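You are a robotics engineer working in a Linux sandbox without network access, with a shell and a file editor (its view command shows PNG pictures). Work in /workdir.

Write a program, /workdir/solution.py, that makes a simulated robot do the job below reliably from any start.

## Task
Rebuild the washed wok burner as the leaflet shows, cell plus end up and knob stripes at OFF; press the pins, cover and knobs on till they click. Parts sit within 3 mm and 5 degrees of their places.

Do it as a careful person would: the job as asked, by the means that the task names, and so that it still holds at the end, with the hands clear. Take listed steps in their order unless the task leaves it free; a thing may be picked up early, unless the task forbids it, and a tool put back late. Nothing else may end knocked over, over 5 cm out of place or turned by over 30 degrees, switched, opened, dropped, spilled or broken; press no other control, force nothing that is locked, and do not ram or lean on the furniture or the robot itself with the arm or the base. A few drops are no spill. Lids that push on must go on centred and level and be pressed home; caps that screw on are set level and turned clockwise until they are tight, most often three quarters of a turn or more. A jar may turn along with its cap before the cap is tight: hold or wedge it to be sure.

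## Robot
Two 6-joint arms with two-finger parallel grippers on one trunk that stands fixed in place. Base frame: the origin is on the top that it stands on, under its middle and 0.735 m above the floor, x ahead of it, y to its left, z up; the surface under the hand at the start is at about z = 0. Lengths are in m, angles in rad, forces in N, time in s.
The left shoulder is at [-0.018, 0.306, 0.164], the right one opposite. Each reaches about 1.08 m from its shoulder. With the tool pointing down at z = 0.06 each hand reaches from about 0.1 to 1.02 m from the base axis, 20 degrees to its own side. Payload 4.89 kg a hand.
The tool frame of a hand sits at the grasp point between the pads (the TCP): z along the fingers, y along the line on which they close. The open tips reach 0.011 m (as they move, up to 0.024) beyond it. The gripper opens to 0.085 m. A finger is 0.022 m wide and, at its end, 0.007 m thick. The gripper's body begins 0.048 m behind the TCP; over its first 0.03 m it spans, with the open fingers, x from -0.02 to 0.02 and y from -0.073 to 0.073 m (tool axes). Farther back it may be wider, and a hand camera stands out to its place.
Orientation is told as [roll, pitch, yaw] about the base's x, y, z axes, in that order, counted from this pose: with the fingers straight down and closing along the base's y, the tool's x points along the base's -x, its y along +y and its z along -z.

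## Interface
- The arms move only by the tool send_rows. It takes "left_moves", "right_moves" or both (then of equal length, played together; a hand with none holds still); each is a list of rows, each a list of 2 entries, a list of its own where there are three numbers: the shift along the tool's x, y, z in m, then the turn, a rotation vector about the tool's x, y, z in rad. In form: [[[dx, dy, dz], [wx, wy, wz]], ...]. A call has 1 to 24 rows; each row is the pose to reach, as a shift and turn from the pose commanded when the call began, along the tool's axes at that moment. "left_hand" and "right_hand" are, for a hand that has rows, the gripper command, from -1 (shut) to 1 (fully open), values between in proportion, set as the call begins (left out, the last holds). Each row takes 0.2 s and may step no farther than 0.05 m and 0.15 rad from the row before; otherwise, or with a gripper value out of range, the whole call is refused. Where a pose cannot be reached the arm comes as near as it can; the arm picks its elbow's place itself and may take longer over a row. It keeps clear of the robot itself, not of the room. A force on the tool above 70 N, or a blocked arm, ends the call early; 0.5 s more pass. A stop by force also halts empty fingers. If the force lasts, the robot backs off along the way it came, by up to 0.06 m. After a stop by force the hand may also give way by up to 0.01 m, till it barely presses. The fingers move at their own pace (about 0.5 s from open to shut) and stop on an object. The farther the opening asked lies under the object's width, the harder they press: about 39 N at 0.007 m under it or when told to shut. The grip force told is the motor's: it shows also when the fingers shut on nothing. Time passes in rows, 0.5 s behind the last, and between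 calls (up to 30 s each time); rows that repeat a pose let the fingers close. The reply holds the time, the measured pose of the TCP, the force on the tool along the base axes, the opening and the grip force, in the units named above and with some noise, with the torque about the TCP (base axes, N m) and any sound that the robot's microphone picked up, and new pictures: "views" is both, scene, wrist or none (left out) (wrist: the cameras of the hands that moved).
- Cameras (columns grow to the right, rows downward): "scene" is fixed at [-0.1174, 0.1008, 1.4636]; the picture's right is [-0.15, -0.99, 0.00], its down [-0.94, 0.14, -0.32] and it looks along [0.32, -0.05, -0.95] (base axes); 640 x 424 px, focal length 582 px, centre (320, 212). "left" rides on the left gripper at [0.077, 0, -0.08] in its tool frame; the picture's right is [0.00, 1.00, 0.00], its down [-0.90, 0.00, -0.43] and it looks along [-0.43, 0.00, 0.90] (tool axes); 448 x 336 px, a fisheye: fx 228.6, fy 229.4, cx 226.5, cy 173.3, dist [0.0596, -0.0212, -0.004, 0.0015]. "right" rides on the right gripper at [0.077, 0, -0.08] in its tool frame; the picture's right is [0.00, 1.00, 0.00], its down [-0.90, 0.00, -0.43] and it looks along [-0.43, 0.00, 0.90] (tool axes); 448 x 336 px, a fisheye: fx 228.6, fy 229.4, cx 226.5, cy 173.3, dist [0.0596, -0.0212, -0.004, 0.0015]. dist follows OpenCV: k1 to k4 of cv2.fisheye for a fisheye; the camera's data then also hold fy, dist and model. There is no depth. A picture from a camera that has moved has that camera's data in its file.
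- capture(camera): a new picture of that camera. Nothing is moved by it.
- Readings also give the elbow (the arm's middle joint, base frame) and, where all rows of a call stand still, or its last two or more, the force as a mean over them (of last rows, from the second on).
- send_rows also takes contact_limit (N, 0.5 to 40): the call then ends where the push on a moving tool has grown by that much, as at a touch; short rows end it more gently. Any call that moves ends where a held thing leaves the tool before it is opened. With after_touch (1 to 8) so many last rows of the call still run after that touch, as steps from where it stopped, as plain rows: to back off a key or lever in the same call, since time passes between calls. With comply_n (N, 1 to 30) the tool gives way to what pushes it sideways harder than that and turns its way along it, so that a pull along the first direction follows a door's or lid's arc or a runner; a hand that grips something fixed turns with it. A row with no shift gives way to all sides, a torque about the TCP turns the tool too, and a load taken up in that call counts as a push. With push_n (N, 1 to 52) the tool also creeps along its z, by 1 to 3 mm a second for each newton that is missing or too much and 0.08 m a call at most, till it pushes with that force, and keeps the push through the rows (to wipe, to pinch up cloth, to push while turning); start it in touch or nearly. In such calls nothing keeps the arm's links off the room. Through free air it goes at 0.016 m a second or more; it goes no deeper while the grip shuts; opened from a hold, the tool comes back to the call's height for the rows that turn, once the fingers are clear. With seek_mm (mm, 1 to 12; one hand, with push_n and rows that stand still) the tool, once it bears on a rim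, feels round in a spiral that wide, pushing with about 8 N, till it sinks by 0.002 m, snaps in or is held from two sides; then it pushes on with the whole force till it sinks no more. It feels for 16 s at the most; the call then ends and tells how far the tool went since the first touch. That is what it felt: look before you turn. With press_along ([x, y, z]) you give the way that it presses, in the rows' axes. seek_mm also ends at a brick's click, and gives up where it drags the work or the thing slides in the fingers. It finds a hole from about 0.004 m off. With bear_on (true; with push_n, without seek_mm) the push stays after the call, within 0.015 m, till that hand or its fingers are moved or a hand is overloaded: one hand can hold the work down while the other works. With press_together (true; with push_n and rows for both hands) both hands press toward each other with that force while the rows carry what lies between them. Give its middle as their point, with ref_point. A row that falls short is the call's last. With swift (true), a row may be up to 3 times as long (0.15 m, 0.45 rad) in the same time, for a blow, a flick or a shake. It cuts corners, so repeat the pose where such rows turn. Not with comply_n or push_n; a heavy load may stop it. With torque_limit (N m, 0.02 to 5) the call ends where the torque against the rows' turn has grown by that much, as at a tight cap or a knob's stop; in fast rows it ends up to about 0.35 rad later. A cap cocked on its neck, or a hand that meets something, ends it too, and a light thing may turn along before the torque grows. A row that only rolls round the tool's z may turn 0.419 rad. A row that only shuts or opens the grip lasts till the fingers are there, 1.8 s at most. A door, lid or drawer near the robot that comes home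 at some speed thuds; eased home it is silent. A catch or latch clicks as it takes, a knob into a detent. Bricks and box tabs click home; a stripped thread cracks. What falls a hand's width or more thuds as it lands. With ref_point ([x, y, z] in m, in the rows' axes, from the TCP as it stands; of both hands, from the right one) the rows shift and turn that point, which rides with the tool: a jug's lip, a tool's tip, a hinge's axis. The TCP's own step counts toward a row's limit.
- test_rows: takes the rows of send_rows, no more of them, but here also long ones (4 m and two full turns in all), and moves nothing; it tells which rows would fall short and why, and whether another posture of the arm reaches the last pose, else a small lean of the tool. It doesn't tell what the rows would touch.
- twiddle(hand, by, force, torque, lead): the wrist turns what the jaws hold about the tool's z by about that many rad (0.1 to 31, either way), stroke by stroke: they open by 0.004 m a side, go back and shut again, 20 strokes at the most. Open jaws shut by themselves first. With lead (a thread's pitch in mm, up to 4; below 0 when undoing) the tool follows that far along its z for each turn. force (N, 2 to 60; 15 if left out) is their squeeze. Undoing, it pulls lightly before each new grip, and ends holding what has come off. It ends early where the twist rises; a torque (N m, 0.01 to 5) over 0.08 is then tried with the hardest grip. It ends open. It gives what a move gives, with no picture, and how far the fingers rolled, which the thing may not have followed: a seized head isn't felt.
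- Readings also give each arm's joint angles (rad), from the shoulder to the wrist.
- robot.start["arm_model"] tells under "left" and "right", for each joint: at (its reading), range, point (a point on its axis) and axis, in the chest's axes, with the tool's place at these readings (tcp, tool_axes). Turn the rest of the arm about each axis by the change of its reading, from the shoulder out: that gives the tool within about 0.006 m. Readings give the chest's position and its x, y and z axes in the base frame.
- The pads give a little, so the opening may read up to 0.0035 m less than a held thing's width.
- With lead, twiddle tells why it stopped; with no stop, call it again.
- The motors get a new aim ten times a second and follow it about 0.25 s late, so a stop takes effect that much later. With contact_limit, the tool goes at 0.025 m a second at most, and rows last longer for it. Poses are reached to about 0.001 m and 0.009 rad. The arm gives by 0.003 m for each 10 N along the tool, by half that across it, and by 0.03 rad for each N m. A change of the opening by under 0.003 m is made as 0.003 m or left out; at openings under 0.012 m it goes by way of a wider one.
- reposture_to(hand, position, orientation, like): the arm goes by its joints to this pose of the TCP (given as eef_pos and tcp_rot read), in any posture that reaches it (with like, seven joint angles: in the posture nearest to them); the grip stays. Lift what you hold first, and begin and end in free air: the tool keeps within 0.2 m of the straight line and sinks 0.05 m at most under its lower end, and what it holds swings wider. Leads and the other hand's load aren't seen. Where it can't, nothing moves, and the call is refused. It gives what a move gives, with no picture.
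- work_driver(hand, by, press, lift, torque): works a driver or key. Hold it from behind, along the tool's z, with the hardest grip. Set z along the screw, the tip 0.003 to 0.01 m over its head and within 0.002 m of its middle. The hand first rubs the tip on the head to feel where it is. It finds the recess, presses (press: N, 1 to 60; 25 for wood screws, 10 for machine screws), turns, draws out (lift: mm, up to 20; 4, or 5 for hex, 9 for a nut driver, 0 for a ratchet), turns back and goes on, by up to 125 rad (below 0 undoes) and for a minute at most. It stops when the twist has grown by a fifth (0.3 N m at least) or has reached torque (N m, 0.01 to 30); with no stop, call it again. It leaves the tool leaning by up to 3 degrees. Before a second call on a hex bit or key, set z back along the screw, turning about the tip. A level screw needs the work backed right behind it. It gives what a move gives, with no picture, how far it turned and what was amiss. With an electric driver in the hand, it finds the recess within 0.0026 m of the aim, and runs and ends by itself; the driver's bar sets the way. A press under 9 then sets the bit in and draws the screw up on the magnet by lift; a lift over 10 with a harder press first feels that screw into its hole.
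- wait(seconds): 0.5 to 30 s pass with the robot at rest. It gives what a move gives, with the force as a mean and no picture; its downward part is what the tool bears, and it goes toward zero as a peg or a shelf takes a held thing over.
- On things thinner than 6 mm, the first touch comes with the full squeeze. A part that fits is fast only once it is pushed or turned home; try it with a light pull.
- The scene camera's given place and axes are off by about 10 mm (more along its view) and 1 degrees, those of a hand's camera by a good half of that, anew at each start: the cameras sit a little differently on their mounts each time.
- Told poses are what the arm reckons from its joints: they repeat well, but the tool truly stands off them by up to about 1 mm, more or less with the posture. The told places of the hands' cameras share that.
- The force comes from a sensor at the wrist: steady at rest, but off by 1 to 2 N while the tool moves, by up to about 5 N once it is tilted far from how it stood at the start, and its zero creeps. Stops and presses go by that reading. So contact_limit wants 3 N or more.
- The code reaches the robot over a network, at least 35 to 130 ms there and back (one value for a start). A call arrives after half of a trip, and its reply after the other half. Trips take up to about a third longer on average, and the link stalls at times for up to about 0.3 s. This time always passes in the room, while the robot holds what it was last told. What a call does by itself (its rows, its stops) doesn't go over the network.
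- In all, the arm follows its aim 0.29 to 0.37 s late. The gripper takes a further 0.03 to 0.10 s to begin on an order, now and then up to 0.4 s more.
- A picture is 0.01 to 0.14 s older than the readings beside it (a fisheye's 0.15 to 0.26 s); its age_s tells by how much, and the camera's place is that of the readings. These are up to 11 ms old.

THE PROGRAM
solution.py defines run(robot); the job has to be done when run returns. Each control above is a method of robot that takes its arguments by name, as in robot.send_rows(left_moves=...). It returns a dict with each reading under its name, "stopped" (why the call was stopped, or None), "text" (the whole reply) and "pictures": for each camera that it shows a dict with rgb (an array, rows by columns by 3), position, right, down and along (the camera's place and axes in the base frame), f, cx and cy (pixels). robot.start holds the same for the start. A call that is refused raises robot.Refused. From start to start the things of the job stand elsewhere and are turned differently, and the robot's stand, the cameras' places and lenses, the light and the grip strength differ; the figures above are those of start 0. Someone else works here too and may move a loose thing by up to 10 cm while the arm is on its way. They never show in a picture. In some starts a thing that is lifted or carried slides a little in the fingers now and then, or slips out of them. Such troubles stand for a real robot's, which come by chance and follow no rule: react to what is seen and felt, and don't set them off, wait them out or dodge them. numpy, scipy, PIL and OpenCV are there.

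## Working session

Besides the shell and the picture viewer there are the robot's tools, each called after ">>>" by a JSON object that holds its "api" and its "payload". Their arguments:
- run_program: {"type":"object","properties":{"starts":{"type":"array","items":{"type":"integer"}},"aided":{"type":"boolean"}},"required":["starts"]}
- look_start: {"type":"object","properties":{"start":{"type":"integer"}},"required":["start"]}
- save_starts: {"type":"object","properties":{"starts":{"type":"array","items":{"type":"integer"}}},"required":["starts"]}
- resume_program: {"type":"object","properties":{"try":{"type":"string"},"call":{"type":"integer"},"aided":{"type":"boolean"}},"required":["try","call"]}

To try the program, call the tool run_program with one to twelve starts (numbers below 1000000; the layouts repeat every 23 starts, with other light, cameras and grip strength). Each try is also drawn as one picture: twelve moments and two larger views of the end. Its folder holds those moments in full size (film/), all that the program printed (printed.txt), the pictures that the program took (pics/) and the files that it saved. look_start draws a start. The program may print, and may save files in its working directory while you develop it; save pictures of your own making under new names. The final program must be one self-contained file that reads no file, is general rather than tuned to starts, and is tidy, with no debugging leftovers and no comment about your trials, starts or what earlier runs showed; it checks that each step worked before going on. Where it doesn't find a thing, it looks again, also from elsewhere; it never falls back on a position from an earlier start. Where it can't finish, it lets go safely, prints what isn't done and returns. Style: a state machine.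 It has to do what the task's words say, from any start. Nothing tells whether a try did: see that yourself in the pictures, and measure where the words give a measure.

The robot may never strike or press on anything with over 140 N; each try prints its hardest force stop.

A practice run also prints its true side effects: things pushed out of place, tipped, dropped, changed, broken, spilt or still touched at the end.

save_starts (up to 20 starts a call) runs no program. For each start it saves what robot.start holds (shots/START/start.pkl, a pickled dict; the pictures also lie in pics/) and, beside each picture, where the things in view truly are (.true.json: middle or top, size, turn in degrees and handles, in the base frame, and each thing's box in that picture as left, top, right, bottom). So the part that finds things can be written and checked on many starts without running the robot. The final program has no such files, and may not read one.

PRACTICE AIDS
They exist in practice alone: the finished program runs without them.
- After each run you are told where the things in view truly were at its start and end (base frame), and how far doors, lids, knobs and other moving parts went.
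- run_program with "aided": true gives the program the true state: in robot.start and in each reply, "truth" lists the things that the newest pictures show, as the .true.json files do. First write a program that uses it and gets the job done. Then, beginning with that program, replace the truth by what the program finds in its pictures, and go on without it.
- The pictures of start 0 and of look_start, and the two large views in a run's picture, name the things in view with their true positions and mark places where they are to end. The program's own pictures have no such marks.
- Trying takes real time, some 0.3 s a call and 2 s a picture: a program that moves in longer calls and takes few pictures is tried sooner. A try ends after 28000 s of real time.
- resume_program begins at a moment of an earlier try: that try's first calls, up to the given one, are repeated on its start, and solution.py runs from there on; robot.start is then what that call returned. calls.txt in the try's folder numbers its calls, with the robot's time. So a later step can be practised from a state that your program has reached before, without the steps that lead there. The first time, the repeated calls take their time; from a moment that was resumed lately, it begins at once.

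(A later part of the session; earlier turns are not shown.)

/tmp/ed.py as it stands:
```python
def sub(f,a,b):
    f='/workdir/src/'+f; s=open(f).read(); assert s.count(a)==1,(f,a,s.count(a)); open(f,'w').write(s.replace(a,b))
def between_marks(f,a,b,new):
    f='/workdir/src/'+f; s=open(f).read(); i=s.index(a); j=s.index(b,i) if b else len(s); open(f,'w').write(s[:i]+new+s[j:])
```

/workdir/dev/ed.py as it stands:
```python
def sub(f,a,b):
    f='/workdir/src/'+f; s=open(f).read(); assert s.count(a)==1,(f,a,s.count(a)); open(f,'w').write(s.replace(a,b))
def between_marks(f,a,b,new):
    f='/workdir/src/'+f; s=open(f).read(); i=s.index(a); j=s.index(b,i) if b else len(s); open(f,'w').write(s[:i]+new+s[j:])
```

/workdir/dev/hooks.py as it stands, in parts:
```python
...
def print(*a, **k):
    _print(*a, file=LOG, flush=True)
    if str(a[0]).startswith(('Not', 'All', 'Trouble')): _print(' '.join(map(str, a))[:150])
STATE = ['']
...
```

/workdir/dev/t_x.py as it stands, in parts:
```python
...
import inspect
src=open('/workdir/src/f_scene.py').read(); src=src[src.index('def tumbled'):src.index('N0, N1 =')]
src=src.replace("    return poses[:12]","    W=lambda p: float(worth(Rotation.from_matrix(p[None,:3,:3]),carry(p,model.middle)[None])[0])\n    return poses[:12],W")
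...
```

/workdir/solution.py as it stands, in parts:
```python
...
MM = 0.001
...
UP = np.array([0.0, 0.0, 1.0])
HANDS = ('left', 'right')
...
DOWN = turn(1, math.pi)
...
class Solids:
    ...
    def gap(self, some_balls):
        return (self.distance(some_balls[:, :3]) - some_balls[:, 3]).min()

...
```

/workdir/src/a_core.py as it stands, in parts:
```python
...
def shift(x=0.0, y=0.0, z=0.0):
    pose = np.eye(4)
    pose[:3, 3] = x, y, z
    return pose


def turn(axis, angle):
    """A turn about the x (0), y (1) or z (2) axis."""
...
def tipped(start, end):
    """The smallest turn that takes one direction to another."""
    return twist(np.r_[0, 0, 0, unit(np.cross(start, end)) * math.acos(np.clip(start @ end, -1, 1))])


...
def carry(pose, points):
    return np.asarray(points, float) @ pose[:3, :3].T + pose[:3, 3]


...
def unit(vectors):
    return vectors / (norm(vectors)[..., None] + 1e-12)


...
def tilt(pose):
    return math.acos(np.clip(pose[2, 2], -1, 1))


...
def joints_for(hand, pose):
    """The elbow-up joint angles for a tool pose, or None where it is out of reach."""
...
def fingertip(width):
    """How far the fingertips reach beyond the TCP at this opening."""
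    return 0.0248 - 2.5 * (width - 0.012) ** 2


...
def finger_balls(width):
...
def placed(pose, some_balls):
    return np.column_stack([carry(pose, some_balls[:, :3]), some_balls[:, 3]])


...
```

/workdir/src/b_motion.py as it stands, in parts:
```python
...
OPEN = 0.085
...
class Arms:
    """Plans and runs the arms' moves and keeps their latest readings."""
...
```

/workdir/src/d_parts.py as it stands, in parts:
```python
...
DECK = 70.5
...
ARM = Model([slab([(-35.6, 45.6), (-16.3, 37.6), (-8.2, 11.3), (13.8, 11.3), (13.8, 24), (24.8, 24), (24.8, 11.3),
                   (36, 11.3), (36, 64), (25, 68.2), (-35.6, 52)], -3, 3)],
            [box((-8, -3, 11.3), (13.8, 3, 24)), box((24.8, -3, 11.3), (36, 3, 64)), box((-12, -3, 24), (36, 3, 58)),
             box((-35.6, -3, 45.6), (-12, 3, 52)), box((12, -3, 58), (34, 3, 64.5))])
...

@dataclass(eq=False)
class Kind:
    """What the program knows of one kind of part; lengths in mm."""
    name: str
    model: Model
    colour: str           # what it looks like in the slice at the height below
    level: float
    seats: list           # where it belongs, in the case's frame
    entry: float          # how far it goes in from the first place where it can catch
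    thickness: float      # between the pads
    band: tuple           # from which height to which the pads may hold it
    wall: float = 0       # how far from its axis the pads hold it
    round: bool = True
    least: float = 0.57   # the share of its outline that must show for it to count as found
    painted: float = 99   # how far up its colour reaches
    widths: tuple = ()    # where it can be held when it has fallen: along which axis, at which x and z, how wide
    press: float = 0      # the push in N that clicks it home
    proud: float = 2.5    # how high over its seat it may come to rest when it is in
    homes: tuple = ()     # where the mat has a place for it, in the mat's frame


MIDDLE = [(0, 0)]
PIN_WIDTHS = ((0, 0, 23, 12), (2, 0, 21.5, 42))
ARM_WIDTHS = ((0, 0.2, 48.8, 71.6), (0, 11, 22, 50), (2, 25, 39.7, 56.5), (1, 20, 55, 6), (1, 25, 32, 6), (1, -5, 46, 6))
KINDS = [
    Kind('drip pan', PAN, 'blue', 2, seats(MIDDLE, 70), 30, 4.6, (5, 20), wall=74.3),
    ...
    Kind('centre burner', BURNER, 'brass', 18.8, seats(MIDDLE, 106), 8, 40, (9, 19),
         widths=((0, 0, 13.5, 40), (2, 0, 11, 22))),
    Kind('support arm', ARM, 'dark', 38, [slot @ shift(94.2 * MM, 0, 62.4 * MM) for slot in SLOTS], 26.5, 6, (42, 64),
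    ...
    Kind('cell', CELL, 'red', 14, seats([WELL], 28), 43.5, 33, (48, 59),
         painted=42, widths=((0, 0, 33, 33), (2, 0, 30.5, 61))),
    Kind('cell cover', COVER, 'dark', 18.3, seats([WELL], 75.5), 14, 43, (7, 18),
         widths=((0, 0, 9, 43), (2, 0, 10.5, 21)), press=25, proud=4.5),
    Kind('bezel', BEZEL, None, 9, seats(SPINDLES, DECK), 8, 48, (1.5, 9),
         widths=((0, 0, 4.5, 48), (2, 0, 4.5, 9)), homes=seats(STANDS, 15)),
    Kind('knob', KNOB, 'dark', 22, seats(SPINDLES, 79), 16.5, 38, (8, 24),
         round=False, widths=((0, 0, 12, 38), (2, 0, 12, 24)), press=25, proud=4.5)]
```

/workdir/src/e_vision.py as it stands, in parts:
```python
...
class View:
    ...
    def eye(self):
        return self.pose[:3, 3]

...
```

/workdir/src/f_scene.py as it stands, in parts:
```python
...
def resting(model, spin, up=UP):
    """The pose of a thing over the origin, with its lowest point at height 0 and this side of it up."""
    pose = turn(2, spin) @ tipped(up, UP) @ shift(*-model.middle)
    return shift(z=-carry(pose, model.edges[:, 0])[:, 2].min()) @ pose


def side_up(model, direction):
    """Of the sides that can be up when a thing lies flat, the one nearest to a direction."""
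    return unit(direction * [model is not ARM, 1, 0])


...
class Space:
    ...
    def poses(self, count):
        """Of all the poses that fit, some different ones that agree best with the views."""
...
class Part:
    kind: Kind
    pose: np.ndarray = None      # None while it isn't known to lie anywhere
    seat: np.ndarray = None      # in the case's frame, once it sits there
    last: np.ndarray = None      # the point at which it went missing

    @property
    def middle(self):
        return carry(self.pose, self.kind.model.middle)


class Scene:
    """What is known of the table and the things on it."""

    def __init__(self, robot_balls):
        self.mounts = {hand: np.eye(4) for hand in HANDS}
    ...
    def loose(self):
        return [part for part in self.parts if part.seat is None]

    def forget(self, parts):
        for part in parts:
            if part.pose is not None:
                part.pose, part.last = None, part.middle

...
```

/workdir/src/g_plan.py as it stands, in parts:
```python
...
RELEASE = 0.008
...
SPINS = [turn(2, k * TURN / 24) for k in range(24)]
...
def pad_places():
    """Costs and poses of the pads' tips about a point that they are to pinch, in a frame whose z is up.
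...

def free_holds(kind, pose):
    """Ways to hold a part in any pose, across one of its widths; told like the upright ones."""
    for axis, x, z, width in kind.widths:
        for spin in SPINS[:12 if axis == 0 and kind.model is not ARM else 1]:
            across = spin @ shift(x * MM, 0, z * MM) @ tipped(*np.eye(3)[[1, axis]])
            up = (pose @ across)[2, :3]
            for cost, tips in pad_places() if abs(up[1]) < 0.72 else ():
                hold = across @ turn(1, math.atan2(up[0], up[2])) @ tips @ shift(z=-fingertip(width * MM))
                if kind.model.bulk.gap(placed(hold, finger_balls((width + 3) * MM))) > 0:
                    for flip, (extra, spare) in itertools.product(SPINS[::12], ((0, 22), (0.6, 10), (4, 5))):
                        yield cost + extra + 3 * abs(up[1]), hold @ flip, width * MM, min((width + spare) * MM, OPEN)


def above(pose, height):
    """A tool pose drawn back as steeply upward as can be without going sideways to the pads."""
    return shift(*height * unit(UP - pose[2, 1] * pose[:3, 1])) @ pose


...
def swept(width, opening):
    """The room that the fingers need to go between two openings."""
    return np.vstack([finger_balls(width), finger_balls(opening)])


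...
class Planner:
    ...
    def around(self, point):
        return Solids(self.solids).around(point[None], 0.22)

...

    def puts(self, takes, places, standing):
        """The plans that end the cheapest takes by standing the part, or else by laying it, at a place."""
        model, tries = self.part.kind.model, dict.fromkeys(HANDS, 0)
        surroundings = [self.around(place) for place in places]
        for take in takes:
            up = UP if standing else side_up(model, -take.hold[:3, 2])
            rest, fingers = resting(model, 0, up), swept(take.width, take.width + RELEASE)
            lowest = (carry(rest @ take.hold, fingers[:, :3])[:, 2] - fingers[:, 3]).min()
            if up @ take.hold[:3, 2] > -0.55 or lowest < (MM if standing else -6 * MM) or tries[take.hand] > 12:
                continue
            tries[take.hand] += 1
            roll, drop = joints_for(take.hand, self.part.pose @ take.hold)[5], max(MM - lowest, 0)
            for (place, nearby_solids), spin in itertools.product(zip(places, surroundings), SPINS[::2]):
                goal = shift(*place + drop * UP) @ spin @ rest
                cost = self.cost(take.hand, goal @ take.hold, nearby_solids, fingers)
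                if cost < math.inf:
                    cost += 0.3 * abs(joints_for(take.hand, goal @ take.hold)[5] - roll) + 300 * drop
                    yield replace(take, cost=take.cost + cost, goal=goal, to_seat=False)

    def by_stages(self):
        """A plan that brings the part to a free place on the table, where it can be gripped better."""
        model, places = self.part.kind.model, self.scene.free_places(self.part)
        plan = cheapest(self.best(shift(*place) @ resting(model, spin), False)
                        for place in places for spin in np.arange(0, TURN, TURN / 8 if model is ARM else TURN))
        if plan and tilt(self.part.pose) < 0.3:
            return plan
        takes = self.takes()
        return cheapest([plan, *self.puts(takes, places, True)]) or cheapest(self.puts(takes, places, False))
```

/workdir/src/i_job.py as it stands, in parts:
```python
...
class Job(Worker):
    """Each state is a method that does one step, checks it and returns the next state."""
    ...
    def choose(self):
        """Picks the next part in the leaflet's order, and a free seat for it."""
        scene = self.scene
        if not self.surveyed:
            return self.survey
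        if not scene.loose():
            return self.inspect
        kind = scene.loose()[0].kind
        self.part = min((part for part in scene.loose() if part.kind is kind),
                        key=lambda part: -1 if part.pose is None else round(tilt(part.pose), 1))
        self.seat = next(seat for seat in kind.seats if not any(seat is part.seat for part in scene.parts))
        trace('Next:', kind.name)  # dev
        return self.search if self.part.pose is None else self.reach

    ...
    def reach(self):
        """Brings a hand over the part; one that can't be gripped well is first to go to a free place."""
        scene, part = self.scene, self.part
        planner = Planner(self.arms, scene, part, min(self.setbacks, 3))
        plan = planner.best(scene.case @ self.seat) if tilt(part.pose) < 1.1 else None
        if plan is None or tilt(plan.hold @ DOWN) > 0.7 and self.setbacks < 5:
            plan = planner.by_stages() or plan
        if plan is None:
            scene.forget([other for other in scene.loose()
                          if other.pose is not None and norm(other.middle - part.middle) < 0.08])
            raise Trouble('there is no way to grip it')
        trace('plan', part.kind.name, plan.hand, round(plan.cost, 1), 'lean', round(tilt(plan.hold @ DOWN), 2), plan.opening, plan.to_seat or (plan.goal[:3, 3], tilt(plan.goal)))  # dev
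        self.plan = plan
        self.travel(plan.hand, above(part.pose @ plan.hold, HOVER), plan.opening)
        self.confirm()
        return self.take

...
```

```bash
cd /workdir; cat > /tmp/e.py <<'E'
exec(open('/workdir/dev/ed.py').read())
G,D='g_plan.py','d_parts.py'
between_marks(G,'def free_holds(','def above(','''def free_holds(kind, pose):
    """Ways to hold a part in any pose, across one of its widths; told like the upright ones."""
    for middle, direction, width in kind.widths:
        for spin in SPINS[:12 if direction[0] and kind.model is not ARM else 1]:
            across = spin @ shift(*np.multiply(middle, MM)) @ tipped(np.eye(3)[1], unit(np.array(direction)))
            up = (pose @ across)[2, :3]
            for cost, tips in pad_places() if abs(up[1]) < 0.72 else ():
                hold = across @ turn(1, math.atan2(up[0], up[2])) @ tips @ shift(z=-fingertip(width * MM))
                if kind.model.bulk.gap(placed(hold, finger_balls((width + 3) * MM))) > 0:
                    for flip, (extra, spare) in itertools.product(SPINS[::12], ((0, 22), (0.6, 10), (4, 5))):
                        yield cost + extra + 3 * abs(up[1]), hold @ flip, width * MM, min((width + spare) * MM, OPEN)


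''')
sub(D,'''# where it can be held when it has fallen: along which axis, at which x and z, how wide''','''# where else it can be pinched: about which point, in which direction, how wide''')
between_marks(D,'PIN_WIDTHS = ','KINDS = [','''PIN_WIDTHS = round_widths(12, 23, 42.5)
ARM_WIDTHS = (((0.2, 0, 48.8), (1, 0, 0), 71.6), ((11, 0, 22), (1, 0, 0), 50), ((25, 0, 39.7), (0, 0, 1), 56.5),
              ((28.5, 0, 39.2), (-0.258, 0, 0.966), 57.5), ((13.9, 0, 37.6), (0.64, 0, 0.77), 68.3),
              ((20, 0, 55), (0, 1, 0), 6), ((25, 0, 32), (0, 1, 0), 6), ((-5, 0, 46), (0, 1, 0), 6))
''')
sub(D,'@dataclass(eq=False)\nclass Kind','''def round_widths(diameter, height, length):
    """A round part can be pinched across at some height, or from end to end."""
    return ((0, 0, height), (1, 0, 0), diameter), ((0, 0, length / 2), (0, 0, 1), length)


@dataclass(eq=False)
class Kind''')
sub(D,'((0, 0, 13.5, 40), (2, 0, 11, 22))','round_widths(40, 13.5, 22)')
sub(D,'((0, 0, 33, 33), (2, 0, 30.5, 61))','round_widths(33, 33, 61)')
sub(D,'((0, 0, 9, 43), (2, 0, 10.5, 21))','round_widths(43, 9, 21)')
sub(D,'((0, 0, 4.5, 48), (2, 0, 4.5, 9))','round_widths(48, 4.5, 9)')
sub(D,'((0, 0, 12, 38), (2, 0, 12, 24))','round_widths(38, 12, 24)')
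between_marks(G,'    def puts(self','    def by_stages','''    def slant_cost(self, spot, nearby_solids):
        """How awkward it is to take a part that lies along the x of this spot from the side of its top."""
        pose, fingers = spot @ shift(z=0.035) @ turn(1, 0.85) @ DOWN, finger_balls(OPEN)
        return min(self.cost(hand, pose @ flip, nearby_solids, fingers) for hand in HANDS for flip in SPINS[::12])

    def puts(self, takes, places, standing):
        """Plans that end the cheapest takes by standing the part at a place, or by laying it ready for that."""
        model, tries = self.part.kind.model, dict.fromkeys(HANDS, 0)
        spots = [(shift(*place) @ spin, self.around(place)) for place in places for spin in SPINS[::2]]
        extras = [0 if standing else self.slant_cost(*spot) for spot in spots]
        for take in takes:
            up = UP if standing else side_up(model, -take.hold[:3, 2])
            rest, fingers = resting(model, 0, up), swept(take.width, take.width + RELEASE)
            rest = turn(2, -math.atan2(rest[1, 2], rest[0, 2])) @ rest
            drop = max(MM - (carry(rest @ take.hold, fingers[:, :3])[:, 2] - fingers[:, 3]).min(), 0)
            if up @ take.hold[:3, 2] > -0.55 or drop > 7 * MM * (not standing) or tries[take.hand] > 12:
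                continue
            tries[take.hand] += 1
            roll = joints_for(take.hand, self.part.pose @ take.hold)[5]
            for (spot, nearby_solids), extra in zip(spots, extras):
                goal = shift(z=drop) @ spot @ rest
                cost = take.cost + extra + self.cost(take.hand, goal @ take.hold, nearby_solids, fingers)
                if cost < math.inf:
                    cost += 0.3 * abs(joints_for(take.hand, goal @ take.hold)[5] - roll) + 300 * drop
                    yield replace(take, cost=cost, goal=goal, to_seat=False)

''')
E
python3 /tmp/e.py; sed -i 's/    return f"{run\[4:\]} {name} {how} {.OK . if ok else .FAIL.} "/    return f"{run[9:]} {name} {how[0]} {(loc[:2]*1000).round()} {p[:2].round(2)} {'"'"'OK '"'"' if ok else '"'"'FAIL'"'"'} "/' dev/t_cover.py; export OMP_NUM_THREADS=1 OPENBLAS_NUM_THREADS=1;  timeout 170 python3 dev/t_cover.py arm 2>&1 | tail -30;  timeout 400 python3 dev/t_cover.py 2>&1 | tail -30; cat dev/x_drop.py dev/x_pick.py; cat dev/build.py
```

```text
108 arm lie [-223.   90.] [0.16 0.26] FAIL NONE(1s)
113 arm lie [-168. -167.] [ 0.18 -0.3 ] FAIL NONE(1s)
115 arm lie [-157. -160.] [ 0.16 -0.08] OK  l w50/72 c10.1 lean0.2 lay 2s > r w72/85 c8.0 lean0.6 stand 2s > r w6/28 c2.3 lean0.0 seat 0s
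116 arm lie [ 80. 175.] [0.43 0.33] OK  l w58/80 c9.6 lean0.4 lay 2s > l w72/85 c7.7 lean0.8 stand 2s > l w72/85 c1.2 lean0.6 stand 26s > l w6/28 c2.7 lean0.0 seat 0s
118 arm lie [127. 167.] [ 0.15 -0.2 ] OK  r w72/85 c12.5 lean0.2 lay 1s > r w72/85 c7.9 lean0.6 stand 2s > l w6/28 c2.4 lean0.0 seat 0s
122 arm lie [152. -54.] [0.54 0.01] OK  l w58/80 c9.6 lean0.2 lay 2s > l w72/85 c8.1 lean0.8 stand 2s > l w6/28 c3.1 lean0.2 seat 0s
108 arm lie [-229. -117.] [0.16 0.05] FAIL NONE(1s)
113 arm lie [171.  36.] [ 0.53 -0.12] FAIL NONE(1s)
115 arm lie [-145.  163.] [0.19 0.24] FAIL NONE(1s)
116 arm lie [ 86. 159.] [0.43 0.31] OK  l w50/72 c9.5 lean0.4 lay 2s > l w72/85 c7.7 lean0.8 stand 1s > l w6/28 c7.3 lean0.8 stand 27s > l w6/28 c2.3 lean0.0 seat 0s
118 arm lie [ 122. -173.] [0.15 0.14] OK  l w56/78 c10.0 lean0.2 lay 2s > l w72/85 c7.9 lean0.8 stand 2s > r w6/28 c2.3 lean0.0 seat 0s
122 arm lie [-229.  121.] [0.16 0.18] OK  l w56/78 c10.3 lean0.2 lay 1s > l w72/85 c7.8 lean0.8 stand 2s > l w6/28 c3.2 lean0.2 seat 0s
108 arm lie [ 157. -146.] [0.55 0.03] OK  l w50/72 c9.5 lean0.2 lay 3s > l w72/85 c7.8 lean0.6 stand 3s > l w6/28 c2.7 lean0.2 seat 0s
113 arm lie [-32. 167.] [0.34 0.02] OK  l w50/72 c9.5 lean0.2 lay 2s > r w72/85 c7.9 lean0.8 stand 3s > r w6/28 c3.2 lean0.0 seat 0s
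115 arm lie [-219. -163.] [ 0.1  -0.08] FAIL NONE(1s)
116 arm lie [166. 106.] [0.51 0.26] FAIL NONE(1s)
118 arm lie [ -84. -172.] [0.35 0.14] OK  l w50/72 c9.5 lean0.2 lay 2s > l w72/85 c8.1 lean0.8 stand 2s > l w6/28 c2.7 lean0.0 seat 0s
122 arm lie [-243.  -76.] [ 0.15 -0.02] OK  l w68/85 c15.7 lean0.0 lay 1s > l w72/85 c7.9 lean0.8 stand 1s > l w6/28 c2.8 lean0.0 seat 0s
108 white lie [ -93. -158.] [0.3  0.01] OK  r w12/34 c6.8 lean0.6 stand 4s > r w12/34 c2.5 lean0.2 seat 0s
113 white lie [-213.  -52.] [ 0.15 -0.18] FAIL NONE(1s)
113 knob lie [-216.   61.] [ 0.15 -0.07] FAIL NONE(2s)
115 knob lie [-47. 149.] [0.29 0.22] OK  l w38/60 c6.1 lean1.0 stand 13s > l w38/60 c1.7 lean0.0 seat 0s
115 cell lie [ 63. 171.] [0.4  0.23] OK  r w33/43 c3.2 lean0.6 stand 7s > l w33/55 c1.5 lean0.0 seat 0s
116 cell lie [-200. -155.] [0.13 0.02] FAIL NONE(2s)
116 cover lie [-232. -193.] [ 0.1  -0.02] FAIL NONE(6s)
118 cover lie [-188.  179.] [ 0.46 -0.21] OK  r w43/65 c1.1 lean0.0 lay 7s > r w43/65 c5.0 lean1.0 stand 6s > r w43/65 c3.0 lean0.2 seat 1s
118 centre lie [142.  43.] [ 0.13 -0.08] FAIL NONE(3s)
122 centre lie [-188.  179.] [0.2  0.24] OK  r w40/62 c6.9 lean0.6 stand 6s > r w40/62 c2.2 lean0.0 seat 0s
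122 cover flip [-243.  125.] [0.15 0.18] FAIL NONE(7s)
108 cover flip [ 159. -142.] [0.55 0.03] OK  r w43/65 c5.6 lean0.8 lay 9s > r w43/65 c6.1 lean1.0 stand 14s > r w43/65 c2.4 lean0.0 seat 0s
108 centre flip [-134. -184.] [ 0.26 -0.01] OK  l w40/62 c5.9 lean0.6 lay 7s > l w40/62 c3.1 lean0.6 stand 8s > l w40/62 c2.1 lean0.0 seat 0s
113 centre flip [ 159. -142.] [ 0.51 -0.3 ] OK  r w40/62 c6.1 lean0.8 lay 5s > r w40/62 c3.6 lean0.6 stand 13s > r w40/62 c2.2 lean0.0 seat 0s
113 cell flip [-243.  125.] [ 0.13 -0.  ] FAIL NONE(9s)
115 cell flip [ 159. -142.] [ 0.47 -0.09] OK  l w33/55 c6.2 lean0.6 lay 10s > l w33/55 c3.2 lean0.8 stand 8s > l w33/55 c1.5 lean0.0 seat 0s
115 bezel lie [142.  43.] [0.47 0.1 ] OK  l w48/70 c8.4 lean0.6 lay 3s > l w48/70 c9.1 lean1.0 stand 8s > l w48/70 c4.9 lean0.0 seat 2s
116 bezel lie [-188.  179.] [0.16 0.35] OK  l w48/53 c17.9 lean0.8 lay 2s > l w48/70 c8.8 lean1.0 stand 5s > l w48/70 c4.8 lean0.0 seat 1s
# opens the fingers after the lift, once for each listed part, to practise finding and righting fallen parts
DROPPED = {}
_watch = Job.watch
def watch(self):
    name = self.part.kind.name; key = next((k for k in DROP if k in name), None)
    if STATE[0] == 'take' and key and DROPPED.get(name, 0) < DROP[key]:
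        DROPPED[name] = DROPPED.get(name, 0) + 1; a, h = self.arms, self.plan.hand; p = a.pose(h); d = np.random.default_rng(int(a.reply['t'] * 10)).normal(0, 0.008, 3) * [1, 1, 0]
        a.send(h, [shift(*d) @ p, shift(*2 * d) @ p], width=min(OPEN, self.plan.width + 0.02)); print('Trouble made: dropped', name)
        self.all_setbacks -= 1
        raise Trouble('dropped')
    return _watch(self)
Job.watch = watch

_run0 = _run
def _run(robot):
    p = np.array(robot.start['left_eef_pos']); global DROP
    groups = [dict(pin=1, sensor=1, cell=1), dict(arm=4, knob=1), dict(burner=1, bezel=1, ring=1, arm=2, pan=1, cover=1)]
    DROP = {} if min(norm(p - k) for k in [[0.561, 0.012, 0.307], [0.53, 0.186, 0.325], [0.557, 0.068, 0.378], [0.388, -0.014, 0.372]]) < 0.002 else groups[int(p[0] * 10000 + 0.5) % 3]
    print('drops', DROP); _run0(robot)
import glob, sys, re
src=''.join(open(f).read() for f in sorted(glob.glob('/workdir/src/[a-y]_*.py')))
if '--final' in sys.argv:
    src=''.join(l for l in src.splitlines(True) if not l.rstrip().endswith('# dev'))
else:
    src+=open('/workdir/dev/hooks.py').read()
    for a in sys.argv[1:]:
        src+='\n'+(open(a).read() if a.endswith('.py') else a)+'\n'
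compile(src,'solution.py','exec')
open('/workdir/solution.py','w').write(src); print(len(src.splitlines()),'lines')
```

```bash
cd /workdir; cat > /tmp/e.py <<'E'
exec(open('/workdir/dev/ed.py').read())
F,J='f_scene.py','i_job.py'
sub(F,"    last: np.ndarray = None      # the point at which it went missing\n","    last: np.ndarray = None      # the point at which it went missing\n    troubles: int = 0\n")
sub(F,"""        return carry(self.pose, self.kind.model.middle)

""","""        return carry(self.pose, self.kind.model.middle)

    def rank(self):
        \"\"\"Among like parts: first a missing one or one astray on the case, last the troublesome and the fallen.\"\"\"
        return () if self.pose is None else (self.troubles, self.middle[2] < DECK * MM, round(tilt(self.pose), 1))

""")
sub(J,"""        self.part = min((part for part in scene.loose() if part.kind is kind),
                        key=lambda part: -1 if part.pose is None else round(tilt(part.pose), 1))
""","""        self.part = min((part for part in scene.loose() if part.kind is kind), key=Part.rank)
""")
sub(J,"""        if plan is None:
            scene.forget(""","""        if plan is None:
            part.troubles += 1
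            scene.forget(""")
sub(F,"    troubles: int = 0\n","    troubles: int = 0            # how often there was no way to grip it\n")
E
python3 /tmp/e.py; cat > dev/x_carry.py <<'E'
# opens the fingers at a random point of the carry, to practise finding and righting fallen parts
DROPPED = {}; JOB = []
_send = Arms.send
def send(self, hand, poses, width=None, **options):
    j = JOB[0]
    if time.process_time() > CPU: print('Not done: cpu limit'); raise SystemExit
    if STATE[0] == 'bring' and j.held and len(poses) > 6 and hand == j.plan.hand:
        name = j.part.kind.name; key = next((k for k in DROP if k in name), None); me = id(j.part)
        if key and DROP[key] > 0 and me not in DROPPED:
            DROP[key] -= 1; DROPPED[me] = 1; k = int(np.random.default_rng(int(self.reply['t'] * 10)).integers(1, len(poses) - 2))
            stopped = _send(self, hand, poses[:k], width, **options)
            if stopped: return stopped
            _send(self, hand, poses[k:k + 2], min(OPEN, j.plan.width + 0.02))
            print('Trouble made: dropped', name, k, 'of', len(poses), (poses[k][:3, 3] / MM).round()); j.all_setbacks -= 1
            return 'the held thing left the tool'
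    return _send(self, hand, poses, width, **options)
Arms.send = send
_init = Job.__init__
def init(self, robot):
    global DROP
    _init(self, robot); JOB.append(self); p = np.array(robot.start['left_eef_pos'])
    DROP = dict(GROUPS[int(p[0] * 10000 + 0.5) % len(GROUPS)]); print('drops', DROP)
Job.__init__ = init
_choose = Job.choose
def choose(self):
    if self.surveyed and STOP and not any(v > 0 for v in DROP.values()) and all(p.seat is not None for p in self.scene.parts if id(p) in DROPPED):
        print('All drops made good'); raise SystemExit
    return _choose(self)
Job.choose = choose
E
python3 dev/build.py "CPU=1500; STOP=True; GROUPS=[dict(arm=3), dict(arm=2,centre=1), dict(cover=1,bezel=1,knob=2), dict(pin=1,ring=1,cell=1)]" dev/x_carry.py; cp -r src old/src_018
```

```text
2352 lines
```

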